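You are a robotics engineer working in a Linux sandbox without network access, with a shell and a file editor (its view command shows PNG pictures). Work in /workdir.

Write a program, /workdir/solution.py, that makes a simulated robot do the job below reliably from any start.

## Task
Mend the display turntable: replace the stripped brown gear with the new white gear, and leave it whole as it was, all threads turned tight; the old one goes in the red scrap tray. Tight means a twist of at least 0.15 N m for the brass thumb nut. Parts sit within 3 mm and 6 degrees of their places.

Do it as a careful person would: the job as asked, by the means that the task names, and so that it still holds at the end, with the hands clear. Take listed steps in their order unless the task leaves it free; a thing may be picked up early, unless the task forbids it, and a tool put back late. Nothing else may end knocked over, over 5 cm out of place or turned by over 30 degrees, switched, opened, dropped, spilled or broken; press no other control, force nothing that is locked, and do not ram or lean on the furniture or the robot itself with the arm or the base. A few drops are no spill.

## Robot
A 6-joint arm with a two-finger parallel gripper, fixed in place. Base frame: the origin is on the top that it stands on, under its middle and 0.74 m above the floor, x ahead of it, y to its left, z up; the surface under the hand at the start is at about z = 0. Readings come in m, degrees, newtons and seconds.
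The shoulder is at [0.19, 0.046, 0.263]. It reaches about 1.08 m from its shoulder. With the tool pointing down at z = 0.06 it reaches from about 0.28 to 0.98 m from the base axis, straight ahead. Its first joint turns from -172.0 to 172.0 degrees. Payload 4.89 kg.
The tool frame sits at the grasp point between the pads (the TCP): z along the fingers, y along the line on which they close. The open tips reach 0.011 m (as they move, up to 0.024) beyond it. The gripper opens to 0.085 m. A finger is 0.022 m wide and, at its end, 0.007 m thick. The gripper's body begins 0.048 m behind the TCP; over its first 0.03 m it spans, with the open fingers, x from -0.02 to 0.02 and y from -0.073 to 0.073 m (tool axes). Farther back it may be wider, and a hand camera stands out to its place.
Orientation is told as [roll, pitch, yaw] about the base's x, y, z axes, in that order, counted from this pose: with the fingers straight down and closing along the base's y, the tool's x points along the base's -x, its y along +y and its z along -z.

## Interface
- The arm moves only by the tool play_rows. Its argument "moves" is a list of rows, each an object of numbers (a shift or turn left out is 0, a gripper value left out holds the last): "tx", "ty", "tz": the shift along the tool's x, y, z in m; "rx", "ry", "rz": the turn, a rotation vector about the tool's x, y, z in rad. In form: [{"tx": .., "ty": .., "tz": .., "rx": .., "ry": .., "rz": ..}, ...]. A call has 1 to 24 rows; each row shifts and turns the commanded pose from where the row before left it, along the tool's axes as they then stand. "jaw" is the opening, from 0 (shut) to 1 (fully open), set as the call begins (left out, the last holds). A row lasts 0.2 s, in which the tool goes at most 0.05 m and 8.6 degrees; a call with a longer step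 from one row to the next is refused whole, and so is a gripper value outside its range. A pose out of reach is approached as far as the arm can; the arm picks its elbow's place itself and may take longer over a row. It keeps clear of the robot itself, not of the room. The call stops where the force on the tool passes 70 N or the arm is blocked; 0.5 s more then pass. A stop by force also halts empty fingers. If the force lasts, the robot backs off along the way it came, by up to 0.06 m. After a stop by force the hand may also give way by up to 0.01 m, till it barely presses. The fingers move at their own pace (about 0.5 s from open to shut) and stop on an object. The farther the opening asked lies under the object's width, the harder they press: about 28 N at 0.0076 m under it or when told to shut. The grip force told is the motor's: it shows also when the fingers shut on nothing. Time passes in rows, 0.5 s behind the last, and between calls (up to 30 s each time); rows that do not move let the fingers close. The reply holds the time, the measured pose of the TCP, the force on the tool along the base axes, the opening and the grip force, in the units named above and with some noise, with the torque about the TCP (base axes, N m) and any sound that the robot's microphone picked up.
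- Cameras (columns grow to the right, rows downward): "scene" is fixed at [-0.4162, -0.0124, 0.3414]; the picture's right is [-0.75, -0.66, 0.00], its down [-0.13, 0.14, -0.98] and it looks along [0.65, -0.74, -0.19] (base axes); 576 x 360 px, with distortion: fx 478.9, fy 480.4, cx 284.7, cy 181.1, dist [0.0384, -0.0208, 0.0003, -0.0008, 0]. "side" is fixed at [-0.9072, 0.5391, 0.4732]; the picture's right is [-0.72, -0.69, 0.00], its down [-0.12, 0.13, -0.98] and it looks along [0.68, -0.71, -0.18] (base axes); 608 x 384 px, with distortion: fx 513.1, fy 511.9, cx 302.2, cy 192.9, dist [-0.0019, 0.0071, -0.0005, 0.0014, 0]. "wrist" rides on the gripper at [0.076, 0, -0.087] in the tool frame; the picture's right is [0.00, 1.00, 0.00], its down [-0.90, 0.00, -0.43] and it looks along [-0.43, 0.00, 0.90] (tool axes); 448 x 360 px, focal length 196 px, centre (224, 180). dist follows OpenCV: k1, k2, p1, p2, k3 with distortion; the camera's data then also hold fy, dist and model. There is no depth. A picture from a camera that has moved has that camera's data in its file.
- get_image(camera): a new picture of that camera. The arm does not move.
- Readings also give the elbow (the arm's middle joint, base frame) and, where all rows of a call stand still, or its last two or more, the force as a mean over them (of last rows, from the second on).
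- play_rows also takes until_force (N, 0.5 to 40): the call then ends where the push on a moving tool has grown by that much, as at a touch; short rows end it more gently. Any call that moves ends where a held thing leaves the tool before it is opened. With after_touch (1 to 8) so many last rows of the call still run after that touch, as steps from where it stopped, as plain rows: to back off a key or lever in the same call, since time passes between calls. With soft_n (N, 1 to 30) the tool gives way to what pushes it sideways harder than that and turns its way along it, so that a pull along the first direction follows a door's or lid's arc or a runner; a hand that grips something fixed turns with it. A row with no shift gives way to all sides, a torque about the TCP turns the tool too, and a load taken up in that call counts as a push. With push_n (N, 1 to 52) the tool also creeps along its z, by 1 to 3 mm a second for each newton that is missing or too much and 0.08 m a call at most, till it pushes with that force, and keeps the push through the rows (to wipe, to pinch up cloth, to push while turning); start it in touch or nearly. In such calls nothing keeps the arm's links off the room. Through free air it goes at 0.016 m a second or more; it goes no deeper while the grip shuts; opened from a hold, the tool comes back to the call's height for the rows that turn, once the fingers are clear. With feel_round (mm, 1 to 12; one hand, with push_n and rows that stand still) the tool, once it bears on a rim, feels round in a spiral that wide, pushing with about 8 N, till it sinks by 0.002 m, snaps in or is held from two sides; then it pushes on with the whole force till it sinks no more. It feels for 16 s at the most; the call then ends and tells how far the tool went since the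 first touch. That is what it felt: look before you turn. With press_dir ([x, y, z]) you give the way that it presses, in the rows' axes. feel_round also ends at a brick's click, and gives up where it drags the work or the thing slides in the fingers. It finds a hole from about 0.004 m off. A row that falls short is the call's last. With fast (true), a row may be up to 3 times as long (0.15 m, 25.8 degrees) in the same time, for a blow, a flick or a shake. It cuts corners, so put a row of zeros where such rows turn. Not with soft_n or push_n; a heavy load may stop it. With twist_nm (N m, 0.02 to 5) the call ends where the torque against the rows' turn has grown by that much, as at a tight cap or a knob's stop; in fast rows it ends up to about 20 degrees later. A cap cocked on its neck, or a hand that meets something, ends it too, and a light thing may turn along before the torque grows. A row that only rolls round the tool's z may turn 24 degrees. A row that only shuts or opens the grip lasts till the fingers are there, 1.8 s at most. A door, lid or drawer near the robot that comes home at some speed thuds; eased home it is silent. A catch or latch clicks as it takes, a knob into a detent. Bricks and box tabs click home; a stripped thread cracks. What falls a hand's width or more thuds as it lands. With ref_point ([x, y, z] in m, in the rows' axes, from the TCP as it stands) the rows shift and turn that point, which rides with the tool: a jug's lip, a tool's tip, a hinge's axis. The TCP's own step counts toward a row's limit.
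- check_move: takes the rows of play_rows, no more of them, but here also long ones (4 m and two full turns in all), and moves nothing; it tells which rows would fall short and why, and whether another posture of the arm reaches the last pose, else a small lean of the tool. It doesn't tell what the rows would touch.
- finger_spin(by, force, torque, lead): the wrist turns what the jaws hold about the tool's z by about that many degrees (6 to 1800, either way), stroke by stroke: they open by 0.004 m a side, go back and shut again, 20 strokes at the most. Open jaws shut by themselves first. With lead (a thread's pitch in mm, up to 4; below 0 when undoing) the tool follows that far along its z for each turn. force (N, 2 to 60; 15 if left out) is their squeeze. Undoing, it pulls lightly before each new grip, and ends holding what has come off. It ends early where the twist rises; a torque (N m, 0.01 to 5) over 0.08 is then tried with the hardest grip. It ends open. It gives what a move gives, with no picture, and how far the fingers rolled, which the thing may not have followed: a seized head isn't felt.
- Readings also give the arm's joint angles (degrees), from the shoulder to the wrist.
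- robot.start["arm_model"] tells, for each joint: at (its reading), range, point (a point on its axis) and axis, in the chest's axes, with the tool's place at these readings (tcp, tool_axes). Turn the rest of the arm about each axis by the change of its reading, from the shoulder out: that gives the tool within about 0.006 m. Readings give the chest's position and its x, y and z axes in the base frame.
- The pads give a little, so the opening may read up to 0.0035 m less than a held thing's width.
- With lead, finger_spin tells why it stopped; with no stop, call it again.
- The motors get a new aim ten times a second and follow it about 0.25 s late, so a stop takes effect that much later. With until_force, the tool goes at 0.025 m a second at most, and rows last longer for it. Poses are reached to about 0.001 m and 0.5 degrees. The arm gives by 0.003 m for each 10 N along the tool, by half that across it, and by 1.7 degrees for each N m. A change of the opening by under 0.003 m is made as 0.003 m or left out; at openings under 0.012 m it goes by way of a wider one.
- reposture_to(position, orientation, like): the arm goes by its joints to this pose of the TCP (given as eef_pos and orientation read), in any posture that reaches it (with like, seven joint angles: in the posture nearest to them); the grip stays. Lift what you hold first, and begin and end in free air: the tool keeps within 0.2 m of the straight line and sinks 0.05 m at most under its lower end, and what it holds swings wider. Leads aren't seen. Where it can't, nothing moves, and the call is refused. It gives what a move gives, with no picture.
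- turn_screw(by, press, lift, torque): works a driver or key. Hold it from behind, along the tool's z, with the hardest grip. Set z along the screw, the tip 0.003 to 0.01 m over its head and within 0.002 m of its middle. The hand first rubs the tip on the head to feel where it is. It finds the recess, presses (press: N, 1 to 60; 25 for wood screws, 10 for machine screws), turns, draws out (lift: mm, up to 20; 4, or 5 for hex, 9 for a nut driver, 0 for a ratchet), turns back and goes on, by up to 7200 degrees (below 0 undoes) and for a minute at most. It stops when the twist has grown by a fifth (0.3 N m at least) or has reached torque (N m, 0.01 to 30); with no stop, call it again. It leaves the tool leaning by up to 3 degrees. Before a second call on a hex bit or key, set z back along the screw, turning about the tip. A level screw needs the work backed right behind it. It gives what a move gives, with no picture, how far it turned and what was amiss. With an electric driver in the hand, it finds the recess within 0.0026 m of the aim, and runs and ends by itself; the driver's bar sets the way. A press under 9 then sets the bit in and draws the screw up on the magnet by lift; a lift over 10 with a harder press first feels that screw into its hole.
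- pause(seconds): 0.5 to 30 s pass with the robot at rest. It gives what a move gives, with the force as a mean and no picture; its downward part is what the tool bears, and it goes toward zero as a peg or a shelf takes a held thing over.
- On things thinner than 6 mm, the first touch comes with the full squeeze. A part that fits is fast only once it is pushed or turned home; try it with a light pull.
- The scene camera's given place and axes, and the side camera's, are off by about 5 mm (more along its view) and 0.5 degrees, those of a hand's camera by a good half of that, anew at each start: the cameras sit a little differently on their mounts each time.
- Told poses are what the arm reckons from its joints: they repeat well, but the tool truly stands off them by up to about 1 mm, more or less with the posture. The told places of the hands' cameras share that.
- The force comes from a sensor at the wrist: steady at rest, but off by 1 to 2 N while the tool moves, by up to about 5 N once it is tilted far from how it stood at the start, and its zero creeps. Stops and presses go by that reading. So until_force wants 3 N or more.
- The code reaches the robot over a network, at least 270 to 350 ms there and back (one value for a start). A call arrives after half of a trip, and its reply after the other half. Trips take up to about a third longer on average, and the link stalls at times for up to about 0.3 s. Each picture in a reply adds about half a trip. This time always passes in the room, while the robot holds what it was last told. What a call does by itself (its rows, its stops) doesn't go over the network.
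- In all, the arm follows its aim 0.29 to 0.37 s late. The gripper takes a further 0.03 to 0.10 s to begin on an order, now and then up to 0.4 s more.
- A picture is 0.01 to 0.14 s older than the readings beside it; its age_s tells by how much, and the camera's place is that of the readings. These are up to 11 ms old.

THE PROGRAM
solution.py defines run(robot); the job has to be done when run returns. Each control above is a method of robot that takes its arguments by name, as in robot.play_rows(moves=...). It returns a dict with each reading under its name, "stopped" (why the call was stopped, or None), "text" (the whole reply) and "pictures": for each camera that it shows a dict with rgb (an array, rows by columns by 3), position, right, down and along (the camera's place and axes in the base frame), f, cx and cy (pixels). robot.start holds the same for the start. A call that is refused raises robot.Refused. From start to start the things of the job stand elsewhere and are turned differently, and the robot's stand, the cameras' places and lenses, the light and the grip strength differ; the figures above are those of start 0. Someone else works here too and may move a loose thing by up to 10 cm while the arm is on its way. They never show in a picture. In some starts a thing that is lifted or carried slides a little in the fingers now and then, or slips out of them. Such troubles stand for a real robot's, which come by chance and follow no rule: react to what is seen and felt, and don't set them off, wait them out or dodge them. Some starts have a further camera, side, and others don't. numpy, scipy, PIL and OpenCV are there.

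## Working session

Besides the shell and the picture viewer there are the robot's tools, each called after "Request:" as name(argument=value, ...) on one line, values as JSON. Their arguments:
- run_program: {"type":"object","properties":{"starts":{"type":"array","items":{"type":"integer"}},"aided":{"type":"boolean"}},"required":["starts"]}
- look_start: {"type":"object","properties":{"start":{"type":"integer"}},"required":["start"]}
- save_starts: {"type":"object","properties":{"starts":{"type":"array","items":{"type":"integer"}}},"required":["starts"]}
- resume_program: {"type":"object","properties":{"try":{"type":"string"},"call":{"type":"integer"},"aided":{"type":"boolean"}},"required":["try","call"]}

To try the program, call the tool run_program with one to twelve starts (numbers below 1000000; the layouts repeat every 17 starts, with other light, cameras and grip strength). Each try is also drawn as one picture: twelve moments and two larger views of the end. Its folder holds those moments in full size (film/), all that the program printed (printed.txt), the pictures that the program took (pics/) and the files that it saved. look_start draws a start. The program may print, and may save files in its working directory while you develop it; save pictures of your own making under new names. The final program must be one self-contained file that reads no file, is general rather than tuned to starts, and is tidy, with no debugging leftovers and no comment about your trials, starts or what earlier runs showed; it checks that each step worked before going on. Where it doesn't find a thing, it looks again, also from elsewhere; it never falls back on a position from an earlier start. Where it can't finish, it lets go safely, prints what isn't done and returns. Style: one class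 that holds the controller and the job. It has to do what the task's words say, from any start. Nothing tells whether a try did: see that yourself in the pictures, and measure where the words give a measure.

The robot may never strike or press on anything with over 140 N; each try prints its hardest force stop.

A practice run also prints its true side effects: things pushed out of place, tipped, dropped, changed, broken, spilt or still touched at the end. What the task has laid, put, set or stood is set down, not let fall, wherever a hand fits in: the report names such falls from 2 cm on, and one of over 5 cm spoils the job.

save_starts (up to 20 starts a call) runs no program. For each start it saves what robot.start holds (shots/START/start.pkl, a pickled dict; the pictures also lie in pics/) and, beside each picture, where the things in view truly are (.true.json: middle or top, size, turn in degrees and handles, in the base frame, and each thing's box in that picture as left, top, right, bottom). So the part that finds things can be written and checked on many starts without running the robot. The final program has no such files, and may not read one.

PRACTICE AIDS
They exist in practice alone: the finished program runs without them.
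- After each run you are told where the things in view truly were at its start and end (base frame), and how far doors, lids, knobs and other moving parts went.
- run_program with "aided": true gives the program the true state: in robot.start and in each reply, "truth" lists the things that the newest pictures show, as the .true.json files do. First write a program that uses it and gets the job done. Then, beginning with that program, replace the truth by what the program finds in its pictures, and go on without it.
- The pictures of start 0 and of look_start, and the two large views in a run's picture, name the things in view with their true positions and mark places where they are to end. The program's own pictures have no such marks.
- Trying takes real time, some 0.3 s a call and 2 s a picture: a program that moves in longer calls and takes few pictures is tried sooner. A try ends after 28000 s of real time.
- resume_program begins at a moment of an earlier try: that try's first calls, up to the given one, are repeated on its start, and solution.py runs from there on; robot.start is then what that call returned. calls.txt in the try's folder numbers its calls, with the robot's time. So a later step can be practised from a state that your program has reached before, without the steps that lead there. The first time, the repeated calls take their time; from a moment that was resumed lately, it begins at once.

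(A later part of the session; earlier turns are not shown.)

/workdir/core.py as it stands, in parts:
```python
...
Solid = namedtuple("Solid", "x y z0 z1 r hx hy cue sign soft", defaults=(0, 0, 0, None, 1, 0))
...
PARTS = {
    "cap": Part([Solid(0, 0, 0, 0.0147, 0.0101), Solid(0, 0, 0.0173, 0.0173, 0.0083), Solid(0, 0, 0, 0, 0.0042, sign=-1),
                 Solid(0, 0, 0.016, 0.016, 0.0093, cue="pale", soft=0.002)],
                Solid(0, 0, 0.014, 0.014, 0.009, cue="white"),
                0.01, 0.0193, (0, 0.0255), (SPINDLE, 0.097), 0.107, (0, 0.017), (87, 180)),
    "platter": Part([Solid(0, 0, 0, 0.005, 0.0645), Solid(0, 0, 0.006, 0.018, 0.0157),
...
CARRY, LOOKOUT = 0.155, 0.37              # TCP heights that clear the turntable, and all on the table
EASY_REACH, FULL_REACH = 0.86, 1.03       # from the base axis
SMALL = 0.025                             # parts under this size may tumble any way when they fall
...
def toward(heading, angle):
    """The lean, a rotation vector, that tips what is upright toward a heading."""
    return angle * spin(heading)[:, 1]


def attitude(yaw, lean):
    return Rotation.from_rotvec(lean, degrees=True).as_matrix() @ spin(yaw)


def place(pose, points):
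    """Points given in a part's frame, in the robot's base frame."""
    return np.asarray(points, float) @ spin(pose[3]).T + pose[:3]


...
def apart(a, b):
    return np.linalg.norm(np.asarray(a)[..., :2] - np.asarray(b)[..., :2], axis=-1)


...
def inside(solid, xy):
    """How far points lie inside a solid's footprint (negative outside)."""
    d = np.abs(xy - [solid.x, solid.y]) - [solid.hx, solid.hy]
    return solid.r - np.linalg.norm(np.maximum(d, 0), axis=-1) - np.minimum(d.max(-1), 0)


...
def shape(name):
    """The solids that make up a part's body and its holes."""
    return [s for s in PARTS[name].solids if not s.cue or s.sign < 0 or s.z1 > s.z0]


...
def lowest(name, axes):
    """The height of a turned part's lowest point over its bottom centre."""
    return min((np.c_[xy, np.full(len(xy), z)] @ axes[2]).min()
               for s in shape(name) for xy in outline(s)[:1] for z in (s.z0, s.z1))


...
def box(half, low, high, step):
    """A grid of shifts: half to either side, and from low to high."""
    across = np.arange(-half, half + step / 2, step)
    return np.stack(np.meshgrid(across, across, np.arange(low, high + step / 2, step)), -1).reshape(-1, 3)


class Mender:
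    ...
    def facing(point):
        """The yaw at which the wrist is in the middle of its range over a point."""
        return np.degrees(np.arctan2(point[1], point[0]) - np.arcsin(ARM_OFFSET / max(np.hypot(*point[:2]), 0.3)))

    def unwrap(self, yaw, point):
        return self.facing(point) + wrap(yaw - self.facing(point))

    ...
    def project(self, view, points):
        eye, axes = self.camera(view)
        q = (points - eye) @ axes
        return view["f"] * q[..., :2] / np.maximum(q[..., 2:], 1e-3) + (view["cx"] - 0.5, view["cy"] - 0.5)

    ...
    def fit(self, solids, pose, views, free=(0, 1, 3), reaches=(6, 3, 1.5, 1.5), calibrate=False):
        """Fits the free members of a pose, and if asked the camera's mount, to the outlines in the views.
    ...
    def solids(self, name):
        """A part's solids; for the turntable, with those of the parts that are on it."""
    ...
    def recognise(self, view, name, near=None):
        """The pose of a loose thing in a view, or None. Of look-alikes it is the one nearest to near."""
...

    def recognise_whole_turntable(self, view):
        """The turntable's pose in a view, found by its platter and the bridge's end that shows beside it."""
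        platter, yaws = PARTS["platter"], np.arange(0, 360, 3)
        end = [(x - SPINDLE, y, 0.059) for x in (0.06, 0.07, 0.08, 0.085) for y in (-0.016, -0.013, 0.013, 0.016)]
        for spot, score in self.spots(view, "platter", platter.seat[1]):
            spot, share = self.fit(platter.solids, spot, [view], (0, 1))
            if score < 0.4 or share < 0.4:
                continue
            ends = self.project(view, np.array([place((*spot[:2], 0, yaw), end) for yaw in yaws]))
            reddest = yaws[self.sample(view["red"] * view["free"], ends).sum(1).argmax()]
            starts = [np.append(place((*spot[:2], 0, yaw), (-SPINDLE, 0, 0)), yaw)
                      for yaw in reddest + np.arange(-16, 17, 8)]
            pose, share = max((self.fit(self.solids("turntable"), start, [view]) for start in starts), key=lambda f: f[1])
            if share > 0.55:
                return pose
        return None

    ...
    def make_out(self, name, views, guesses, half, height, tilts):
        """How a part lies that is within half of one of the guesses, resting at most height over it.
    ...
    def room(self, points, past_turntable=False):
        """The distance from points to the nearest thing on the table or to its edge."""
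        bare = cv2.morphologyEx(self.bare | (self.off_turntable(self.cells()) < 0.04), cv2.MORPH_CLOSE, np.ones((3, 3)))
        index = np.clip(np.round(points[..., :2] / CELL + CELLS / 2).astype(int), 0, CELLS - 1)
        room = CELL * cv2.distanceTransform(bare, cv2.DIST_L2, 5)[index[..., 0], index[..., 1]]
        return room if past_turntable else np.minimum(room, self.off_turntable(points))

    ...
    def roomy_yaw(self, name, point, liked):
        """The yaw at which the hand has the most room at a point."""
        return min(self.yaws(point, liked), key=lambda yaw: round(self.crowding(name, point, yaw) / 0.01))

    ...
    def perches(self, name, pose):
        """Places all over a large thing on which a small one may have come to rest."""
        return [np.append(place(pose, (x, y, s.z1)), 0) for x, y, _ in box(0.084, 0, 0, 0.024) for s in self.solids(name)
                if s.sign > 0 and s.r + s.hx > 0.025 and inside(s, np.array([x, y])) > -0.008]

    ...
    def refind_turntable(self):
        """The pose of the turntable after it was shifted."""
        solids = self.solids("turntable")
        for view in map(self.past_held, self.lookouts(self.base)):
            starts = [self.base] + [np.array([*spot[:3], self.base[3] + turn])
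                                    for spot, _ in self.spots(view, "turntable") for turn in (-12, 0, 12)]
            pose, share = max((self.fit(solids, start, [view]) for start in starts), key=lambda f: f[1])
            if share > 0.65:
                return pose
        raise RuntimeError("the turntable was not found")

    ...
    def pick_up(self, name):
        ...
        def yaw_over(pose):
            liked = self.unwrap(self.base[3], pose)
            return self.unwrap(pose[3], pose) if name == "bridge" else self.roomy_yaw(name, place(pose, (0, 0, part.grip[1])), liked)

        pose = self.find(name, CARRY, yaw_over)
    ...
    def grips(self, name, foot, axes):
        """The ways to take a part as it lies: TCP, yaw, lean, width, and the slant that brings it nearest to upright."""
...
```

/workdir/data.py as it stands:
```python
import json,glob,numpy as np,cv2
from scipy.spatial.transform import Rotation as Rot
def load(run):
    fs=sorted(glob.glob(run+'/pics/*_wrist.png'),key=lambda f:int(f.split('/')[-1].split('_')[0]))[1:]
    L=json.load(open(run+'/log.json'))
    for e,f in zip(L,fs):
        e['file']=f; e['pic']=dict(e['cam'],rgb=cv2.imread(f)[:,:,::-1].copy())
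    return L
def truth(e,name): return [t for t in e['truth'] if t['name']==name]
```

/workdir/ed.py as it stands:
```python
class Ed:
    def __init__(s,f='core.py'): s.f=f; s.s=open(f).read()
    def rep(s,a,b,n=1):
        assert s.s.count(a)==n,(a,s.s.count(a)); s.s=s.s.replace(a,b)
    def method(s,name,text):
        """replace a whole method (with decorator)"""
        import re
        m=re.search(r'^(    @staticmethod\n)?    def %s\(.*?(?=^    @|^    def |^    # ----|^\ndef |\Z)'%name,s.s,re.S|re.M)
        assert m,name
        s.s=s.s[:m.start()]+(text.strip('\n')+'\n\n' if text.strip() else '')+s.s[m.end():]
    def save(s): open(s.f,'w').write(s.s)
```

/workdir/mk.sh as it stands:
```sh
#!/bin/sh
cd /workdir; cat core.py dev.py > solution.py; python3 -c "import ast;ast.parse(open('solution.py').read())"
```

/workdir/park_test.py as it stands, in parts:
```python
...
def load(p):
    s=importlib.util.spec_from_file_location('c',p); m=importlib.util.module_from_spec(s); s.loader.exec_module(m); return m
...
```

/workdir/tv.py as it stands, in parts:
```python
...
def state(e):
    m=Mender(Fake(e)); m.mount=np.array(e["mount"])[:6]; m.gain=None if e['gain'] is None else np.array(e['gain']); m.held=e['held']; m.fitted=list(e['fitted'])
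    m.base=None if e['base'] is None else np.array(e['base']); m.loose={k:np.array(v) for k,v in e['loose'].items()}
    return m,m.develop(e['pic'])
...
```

Request:
run_program(starts=[46,47,50,43], aided=true)

```text
start 46: the program ran to its end; ended at 568 s after 272 calls; force stops 0; side effects: none; picture: runs/025_start46/film.png
truly, at the start (base frame, m): turntable base middle [0.331, -0.676, 0.054], turned -61.0 degrees; large blue gear middle [0.323, -0.662, 0.053], turned -61.0 degrees; new white gear middle [0.298, -0.373, 0.014], turned -111.0 degrees; red gear bridge middle [0.331, -0.676, 0.061], turned -61.0 degrees; turntable platter middle [0.323, -0.662, 0.087], turned -61.0 degrees; brass thumb nut middle [0.295, -0.611, 0.066], turned -61.0 degrees; brass thumb nut middle [0.367, -0.741, 0.066], turned -61.0 degrees; white spindle cap middle [0.323, -0.662, 0.106], turned -61.0 degrees; stripped brown gear middle [0.349, -0.705, 0.039], turned -61.0 degrees; red scrap tray top [0.278, -0.921, 0.004], turned -91.0 degrees; blue spares tray middle [0.328, -0.384, 0.006], turned -64.0 degrees; turntable leaflet middle [0.571, -0.686, 0.133], turned -90.0 degrees
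truly, at the end (base frame, m): turntable base middle [0.33, -0.675, 0.054], turned -60.0 degrees; large blue gear middle [0.321, -0.661, 0.053], turned -60.0 degrees; new white gear middle [0.095, -0.624, 0.01], turned -173.0 degrees; red gear bridge middle [0.33, -0.675, 0.061], turned -60.0 degrees; turntable platter middle [0.185, -0.52, 0.009], turned -61.0 degrees; brass thumb nut middle [0.14, -0.685, 0.007], turned -117.0 degrees; brass thumb nut middle [0.366, -0.74, 0.066], turned -60.0 degrees; white spindle cap middle [0.17, -0.744, 0.009], turned -61.0 degrees; stripped brown gear middle [0.348, -0.705, 0.039], turned -60.0 degrees; red scrap tray top [0.278, -0.921, 0.004], turned -91.0 degrees; blue spares tray middle [0.328, -0.384, 0.006], turned -64.0 degrees; red scrap tray middle [0.278, -0.921, 0.011], turned -91.0 degrees
platter-cap 0.225
nut-platter 0.171

near nut: [near nut q0.50 z5 tilt0 true[0]] [near nut q0.31 z1 tilt0 true[0]] OK 115s [ 0.14  -0.686  0.     0.   ]
white gear: [white gear q0.24 z4 tilt0 true[0]] [white gear q0.17 z-1 tilt0 true[0]] OK 118s [ 0.095 -0.625  0.     0.   ]finished t=568

start 47: the program ran to its end; ended at 598 s after 296 calls; force stops 0; side effects: none; picture: runs/025_start47/film.png
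truly, at the start (base frame, m): turntable base middle [0.652, 0.206, 0.054], turned 42.0 degrees; large blue gear middle [0.64, 0.195, 0.053], turned 42.0 degrees; new white gear middle [0.351, 0.353, 0.014], turned 142.0 degrees; red gear bridge middle [0.652, 0.206, 0.061], turned 42.0 degrees; turntable platter middle [0.64, 0.195, 0.087], turned 42.0 degrees; brass thumb nut middle [0.597, 0.157, 0.066], turned 42.0 degrees; brass thumb nut middle [0.707, 0.255, 0.066], turned 42.0 degrees; white spindle cap middle [0.64, 0.195, 0.106], turned 42.0 degrees; stripped brown gear middle [0.677, 0.23, 0.039], turned 42.0 degrees; red scrap tray top [0.873, 0.302, 0.004], turned -12.0 degrees; blue spares tray middle [0.342, 0.315, 0.006], turned 27.0 degrees; turntable leaflet middle [0.545, 0.519, 0.133], turned 1.0 degrees; blue t-shirt middle [0.042, 0.287, 0.046], its own corners (two of the hem, then the upper outer ends) [[0.015, 0.293, 0.046], [0.054, 0.195, 0.001], [0.017, 0.272, 0.001], [0.158, 0.353, 0.001]], the middle of its top edge [0.073, 0.277, 0.008], 12% lying open
truly, at the end (base frame, m): turntable base middle [0.651, 0.206, 0.054], turned 41.0 degrees; large blue gear middle [0.639, 0.195, 0.053], turned 41.0 degrees; new white gear middle [0.47, 0.109, 0.01], turned 156.0 degrees; red gear bridge middle [0.651, 0.206, 0.061], turned 41.0 degrees; turntable platter middle [0.515, 0.32, 0.009], turned 42.0 degrees; brass thumb nut middle [0.724, 0.034, 0.007], turned -31.0 degrees; brass thumb nut middle [0.707, 0.255, 0.066], turned 41.0 degrees; white spindle cap middle [0.799, 0.017, 0.009], turned 36.0 degrees; stripped brown gear middle [0.676, 0.23, 0.039], turned 41.0 degrees; red scrap tray top [0.873, 0.302, 0.004], turned -12.0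 degrees; blue spares tray middle [0.342, 0.315, 0.006], turned 27.0 degrees
platter-cap 0.350
nut-platter 0.354

near nut: [near nut q-0.01 z-2 tilt0 true[]] [near nut q0.36 z8 tilt0 true[0]] [near nut q0.35 z0 tilt0 true[0]] OK 134s [0.724 0.035 0.    0.   ]
white gear: [white gear q-0.02 z15 tilt95 true[]] [white gear q0.32 z7 tilt0 true[0]] [white gear q0.26 z-0 tilt0 true[0]] OK 134s [0.47 0.11 0.   0.  ]finished t=598

start 50: the program ran to its end; ended at 585 s after 313 calls; force stops 0; side effects: none; picture: runs/025_start50/film.png
truly, at the start (base frame, m): turntable base middle [0.308, -0.521, 0.054], turned -96.0 degrees; large blue gear middle [0.309, -0.505, 0.053], turned -96.0 degrees; new white gear middle [0.273, -0.26, 0.014], turned -126.0 degrees; red gear bridge middle [0.308, -0.521, 0.061], turned -96.0 degrees; turntable platter middle [0.309, -0.505, 0.087], turned -96.0 degrees; brass thumb nut middle [0.315, -0.447, 0.066], turned -96.0 degrees; brass thumb nut middle [0.3, -0.594, 0.066], turned -96.0 degrees; white spindle cap middle [0.309, -0.505, 0.106], turned -96.0 degrees; red scrap tray top [0.341, -0.784, 0.004], turned -75.0 degrees; turntable leaflet middle [0.56, -0.483, 0.133], turned -85.0 degrees; blue spares tray middle [0.295, -0.232, 0.006], turned -82.0 degrees
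truly, at the end (base frame, m): turntable base middle [0.308, -0.52, 0.054], turned -96.0 degrees; large blue gear middle [0.31, -0.504, 0.053], turned -96.0 degrees; new white gear middle [0.14, -0.416, 0.01], turned 86.0 degrees; red gear bridge middle [0.308, -0.52, 0.061], turned -96.0 degrees; turntable platter middle [0.11, -0.612, 0.009], turned -96.0 degrees; brass thumb nut middle [0.088, -0.479, 0.007], turned -61.0 degrees; brass thumb nut middle [0.3, -0.593, 0.066], turned -96.0 degrees; white spindle cap middle [0.14, -0.491, 0.009], turned -96.0 degrees; red scrap tray top [0.341, -0.784, 0.004], turned -75.0 degrees; blue spares tray middle [0.295, -0.232, 0.006], turned -82.0 degrees
platter-cap 0.124
nut-platter 0.197

near nut: [near nut q0.14 z18 tilt90 true[90]] [near nut q0.23 z1 tilt0 true[0]] OK 125s [ 0.089 -0.478  0.     0.   ]
white gear: [white gear q0.30 z7 tilt0 true[0]] [white gear q0.22 z0 tilt0 true[0]] OK 114s [ 0.141 -0.416  0.     0.   ]finished t=585

start 43: the program ran to its end; ended at 745 s after 581 calls; force stops 0; side effects: none; picture: runs/025_start43/film.png
truly, at the start (base frame, m): turntable base middle [0.257, -0.559, 0.054], turned -76.0 degrees; large blue gear middle [0.253, -0.543, 0.053], turned -76.0 degrees; new white gear middle [0.302, -0.275, 0.014], turned -86.0 degrees; red gear bridge middle [0.257, -0.559, 0.061], turned -76.0 degrees; turntable platter middle [0.253, -0.543, 0.087], turned -76.0 degrees; brass thumb nut middle [0.239, -0.487, 0.066], turned -76.0 degrees; brass thumb nut middle [0.274, -0.631, 0.066], turned -76.0 degrees; white spindle cap middle [0.253, -0.543, 0.106], turned -76.0 degrees; stripped brown gear middle [0.266, -0.592, 0.039], turned -76.0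 degrees; red scrap tray top [0.318, -0.791, 0.004], turned -98.0 degrees; blue spares tray middle [0.302, -0.275, 0.006], turned -86.0 degrees; turntable leaflet middle [0.537, -0.522, 0.133], turned -100.0 degrees
truly, at the end (base frame, m): turntable base middle [0.256, -0.557, 0.054], turned -76.0 degrees; large blue gear middle [0.252, -0.541, 0.053], turned -76.0 degrees; new white gear middle [0.067, -0.652, 0.01], turned -42.0 degrees; red gear bridge middle [0.256, -0.557, 0.061], turned -76.0 degrees; turntable platter middle [0.122, -0.742, 0.009], turned -76.0 degrees; brass thumb nut middle [0.079, -0.544, 0.007], turned 141.0 degrees; brass thumb nut middle [0.274, -0.628, 0.066], turned -76.0 degrees; white spindle cap middle [0.095, -0.626, 0.009], turned -76.0 degrees; stripped brown gear middle [0.266, -0.59, 0.039], turned -76.0 degrees; red scrap tray top [0.318, -0.791, 0.004], turned -98.0 degrees; red scrap tray middle [0.318, -0.791, 0.011], turned -98.0 degrees
platter-cap 0.124
nut-platter 0.200

near nut: [near nut q0.22 z10 tilt41 true[37]] [near nut q0.31 z1 tilt0 true[0]] OK 119s [ 0.079 -0.543  0.     0.   ]
white gear: [white gear q0.35 z22 tilt180 true[0]] [white gear q0.23 z19 tilt128 true[132]] [white gear q0.30 z0 tilt0 true[0]] OK 285s [ 0.067 -0.651  0.     0.   ]finished t=745
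```

```bash
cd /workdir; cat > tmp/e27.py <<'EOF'
import sys; sys.path.insert(0,'/workdir')
from ed import Ed
e=Ed()
e.rep('''        z = CARRY if PARTS[name].size > 0.02 or point[2] > 0.03 else 0.07 if self.room(point) > 0.09 and point[2] < 0.003 else 0.135
        yaw, views = self.facing(point), []
''','''        yaw, z, views = self.facing(point), CARRY, []
        if PARTS[name].size < SMALL and point[2] < 0.03:
            z = 0.07 if point[2] < 0.003 and self.room(point) > 0.09 else 0.135
''',1)
e.rep('''                fresh = score > least and apart(tried, spot).min() > 0.012
                near = apart(spot, last) < 0.5 and np.hypot(*spot[:2]) < FULL_REACH
                if fresh and near and self.off_turntable''','''                fresh = score > least and apart(tried, spot).min() > 0.012 and apart(spot, last) < 0.5
                if fresh and self.off_turntable''',1)
e.rep('''        peaks = np.argwhere((score == cv2.dilate(score, np.ones((reach, reach)))) & (score > 0.2))
''','''        peaks = np.argwhere((score == cv2.dilate(score, np.ones((reach, reach)))) & (score > 0.2))
        peaks = peaks[np.hypot(*(corner + cell * peaks).T) < FULL_REACH]
''',1)
e.rep('0.86, 1.03 ','0.86, 1.06 ',1)
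e.save()
EOF
python3 tmp/e27.py; awk 'length>120{print FILENAME":"FNR": "length": "$0}' core.py; python3 -m pyflakes core.py 2>&1 | head
```

```text
core.py:34: 123:            Solid(0, 0, 0.01, 0.01, 0.0125, cue="shiny"), 0.013, 0.0248, (0, 0.026), None, 0.072, (0, 0.014), (45, 90, 180))
core.py:35: 124: GEAR = Part([Solid(0, 0, 0, 0.008, 0.018, soft=0.004), Solid(0, 0, 0.008, 0.021, 0.0073), Solid(0, 0, 0, 0, 0.003, sign=-1),
core.py:41: 121:     "cap": Part([Solid(0, 0, 0, 0.0147, 0.0101), Solid(0, 0, 0.0173, 0.0173, 0.0083), Solid(0, 0, 0, 0, 0.0042, sign=-1),
core.py:334: 121:             pad = [(x, side * y, z) for x in (-0.011, 0.011) for y in (inner, inner + 0.008) for z in (end, end - 0.038)]
core.py:530: 122:             pose, share = max((self.fit(self.solids("turntable"), start, [view]) for start in starts), key=lambda f: f[1])
core.py:550: 121:             pixels = np.clip(self.project(view, feet[:, None] + points) + 0.5, 0, np.array(view["free"].shape[::-1]) - 1)
core.py:551: 123:             evidence += view["contours"][blurs, headings, pixels[..., 1].astype(int), pixels[..., 0].astype(int)] @ lengths
core.py:574: 121:                 feet = guess[:3] - (*(part.blob.z0 * axes[:2, 2]), lowest(name, axes)) + box(half, -0.002, height, 0.002)
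core.py:736: 121:         """Where to seek a fallen part, the likeliest first: guesses, how far round and over them, and in which tilts."""
core.py:769: 121:         return [np.append(place(pose, (x, y, s.z1)), 0) for x, y, _ in box(0.084, 0, 0, 0.024) for s in self.solids(name)
core.py:883: 133:             return self.unwrap(pose[3], pose) if name == "bridge" else self.roomy_yaw(name, place(pose, (0, 0, part.grip[1])), liked)
core.py:919: 122:         """Sets the held gear down in the scrap tray; a far tray is come at from its near side, with a lean if need be."""
core.py:937: 121:         """The ways to take a part as it lies: TCP, yaw, lean, width, and the slant that brings it nearest to upright."""
core.py:953: 124:                 deep, aside = np.linalg.lstsq(np.c_[cos, sin], rises - 0.011 * np.abs(sin) + (-0.0015, 0.001), rcond=0.1)[0]
python3.13: No module named pyflakes
```

```bash
cd /workdir && cat > tmp/e28.py <<'EOF'
import sys; sys.path.insert(0,'/workdir')
from ed import Ed
e=Ed()
e.rep('''           Solid(0, 0, 0.01, 0.01, 0.0125, cue="shiny"), 0.013,''','''           Solid(0, 0, 0.01, 0.01, 0.0125, cue="shiny"),
           0.013,''',1)
e.rep('''Solid(0, 0, 0.008, 0.021, 0.0073), Solid(0, 0, 0, 0, 0.003, sign=-1),
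             Solid(0, 0, 0.008, 0.008,''','''Solid(0, 0, 0.008, 0.021, 0.0073),
             Solid(0, 0, 0, 0, 0.003, sign=-1), Solid(0, 0, 0.008, 0.008,''',1)
e.rep('''0.0173, 0.0083), Solid(0, 0, 0, 0, 0.0042, sign=-1),
                 Solid(0, 0, 0.016,''','''0.0173, 0.0083),
                 Solid(0, 0, 0, 0, 0.0042, sign=-1), Solid(0, 0, 0.016,''',1)
e.rep('''for y in (inner, inner + 0.008) for z in (end, end - 0.038)]''','''for y in (inner, inner + 0.008)
                   for z in (end, end - 0.038)]''',1)
e.rep('''            pose, share = max((self.fit(self.solids("turntable"), start, [view]) for start in starts), key=lambda f: f[1])
''','''            pose, share = self.fit_turntable(starts, view)
''',1)
e.rep('''    def recognise_whole_turntable(self, view):''','''    def fit_turntable(self, starts, view):
        """The best of the turntable's fits from several starting poses."""
        return max((self.fit(self.solids("turntable"), start, [view]) for start in starts), key=lambda f: f[1])

    def recognise_whole_turntable(self, view):''',1)
e.rep('''        solids = self.solids("turntable")
        for view in map(''','''        for view in map(''',1)
e.rep('''            pose, share = max((self.fit(solids, start, [view]) for start in starts), key=lambda f: f[1])
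''','''            pose, share = self.fit_turntable(starts, view)
''',1)
e.rep('''            pixels = np.clip(self.project(view, feet[:, None] + points) + 0.5, 0, np.array(view["free"].shape[::-1]) - 1)
            evidence += view["contours"][blurs, headings, pixels[..., 1].astype(int), pixels[..., 0].astype(int)] @ lengths
''','''            corner = np.array(view["free"].shape[::-1]) - 1
            pixels = np.clip(self.project(view, feet[:, None] + points) + 0.5, 0, corner).astype(int)
            evidence += view["contours"][blurs, headings, pixels[..., 1], pixels[..., 0]] @ lengths
''',1)
e.rep('''                feet = guess[:3] - (*(part.blob.z0 * axes[:2, 2]), lowest(name, axes)) + box(half, -0.002, height, 0.002)
''','''                foot = guess[:3] - (*(part.blob.z0 * axes[:2, 2]), lowest(name, axes))
                feet = foot + box(half, -0.002, height, 0.002)
''',1)
e.rep('''the likeliest first: guesses, how far round and over them, and in which tilts."""''','''the likeliest first: guesses, how far round and over them, and the tilts."""''',1)
e.rep('''box(0.084, 0, 0, 0.024) for s in self.solids(name)
                if s.sign''','''box(0.084, 0, 0, 0.024)
                for s in self.solids(name) if s.sign''',1)
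e.rep('''            liked = self.unwrap(self.base[3], pose)
            return self.unwrap(pose[3], pose) if name == "bridge" else self.roomy_yaw(name, place(pose, (0, 0, part.grip[1])), liked)
''','''            if name == "bridge":
                return self.unwrap(pose[3], pose)
            return self.roomy_yaw(name, place(pose, (0, 0, part.grip[1])), self.unwrap(self.base[3], pose))
''',1)
e.rep('''a far tray is come at from its near side, with a lean if need be."""''','''a far tray is come at from its near side, leaning if need be."""''',1)
e.rep('''"""The ways to take a part as it lies: TCP, yaw, lean, width, and the slant that brings it nearest to upright."""''','''"""The ways to take a part as it lies: TCP, yaw, lean, width, and the slant that best sets it upright."""''',1)
e.rep('''                deep, aside = np.linalg.lstsq(np.c_[cos, sin], rises - 0.011 * np.abs(sin) + (-0.0015, 0.001), rcond=0.1)[0]
''','''                spare = rises - 0.011 * np.abs(sin) + (-0.0015, 0.001)
                deep, aside = np.linalg.lstsq(np.c_[cos, sin], spare, rcond=0.1)[0]
''',1)
e.save()
EOF
python3 tmp/e28.py; awk 'length>120{print FILENAME":"FNR": "length}' core.py; ./mk.sh; cp core.py tmp/core_026.py; python3 - <<'EOF'
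from tv import *
import json
L=load('runs/025_start43'); bare=np.uint8(cv2.imread('runs/025_start43/bare.png',0)>0)
m,v=state(L[0]); print(m.recognise_whole_turntable(v))
idx=[i for i,e in enumerate(L) if e['tag'].startswith('views_round')][:3]
m,_=state(L[idx[0]]); m.bare=bare; views=[state(L[i])[1] for i in idx]
print(m.make_out('near nut',views,m.perches('platter',m.loose['platter']),0.012,0.004,PARTS['near nut'].tilts)[:2])
m.held=None
print(list(m.grips('near nut',np.array([0.1,-0.6,0.012]),attitude(0,toward(20,90))))[0])
L=load('runs/024_start46')
m,v=state(L[36]); print(m.recognise(v,'near nut',m.loose['near nut']))
for r in ('024_start51','024_start46','024_start36'):
    L=load('runs/'+r); e=[e for e in L if 'find_tray' in e['tag']][0]; m,v=state(e); print(m.recognise(v,'scrap tray'))
EOF
```

```text
core.py:778: 121
[  0.25  -0.56   0.   283.83]
(np.float64(0.21638288344030956), array([ 0.14, -0.76,  0.01]))
(array([ 0.12, -0.59,  0.03]), np.float64(-160.0), array([-11.97,  32.89,  -0.  ]), 0.0242, 55)
None
[ 0.31 -0.93  0.   13.67]
[ 0.28 -0.92  0.   -1.16]
[ 0.34 -0.91  0.   79.89]
```

```bash
cd /workdir && sed -n 778p core.py; python3 - <<'EOF'
import sys; sys.path.insert(0,'/workdir')
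from ed import Ed
e=Ed()
e.rep('''        return [np.append(place(pose, (x, y, s.z1)), 0) for x, y, _ in box(0.084, 0, 0, 0.024)
                for s in self.solids(name) if s.sign > 0 and s.r + s.hx > 0.025 and inside(s, np.array([x, y])) > -0.008]
''','''        tops = [solid for solid in self.solids(name) if solid.sign > 0 and solid.r + solid.hx > SMALL]
        return [np.append(place(pose, (*xy, top.z1)), 0) for xy in box(0.084, 0, 0, 0.024)[:, :2]
                for top in tops if inside(top, xy) > -0.008]
''',1)
e.save()
from tv import *
L=load('runs/024_start46'); m,v=state(L[21]); print(len(m.perches('platter',m.loose['platter'])), len(m.perches('turntable',m.base)))
EOF
./mk.sh; cp core.py tmp/core_026.py; awk 'length>120' core.py
```

```text
                for s in self.solids(name) if s.sign > 0 and s.r + s.hx > 0.025 and inside(s, np.array([x, y])) > -0.008]
32 74
```

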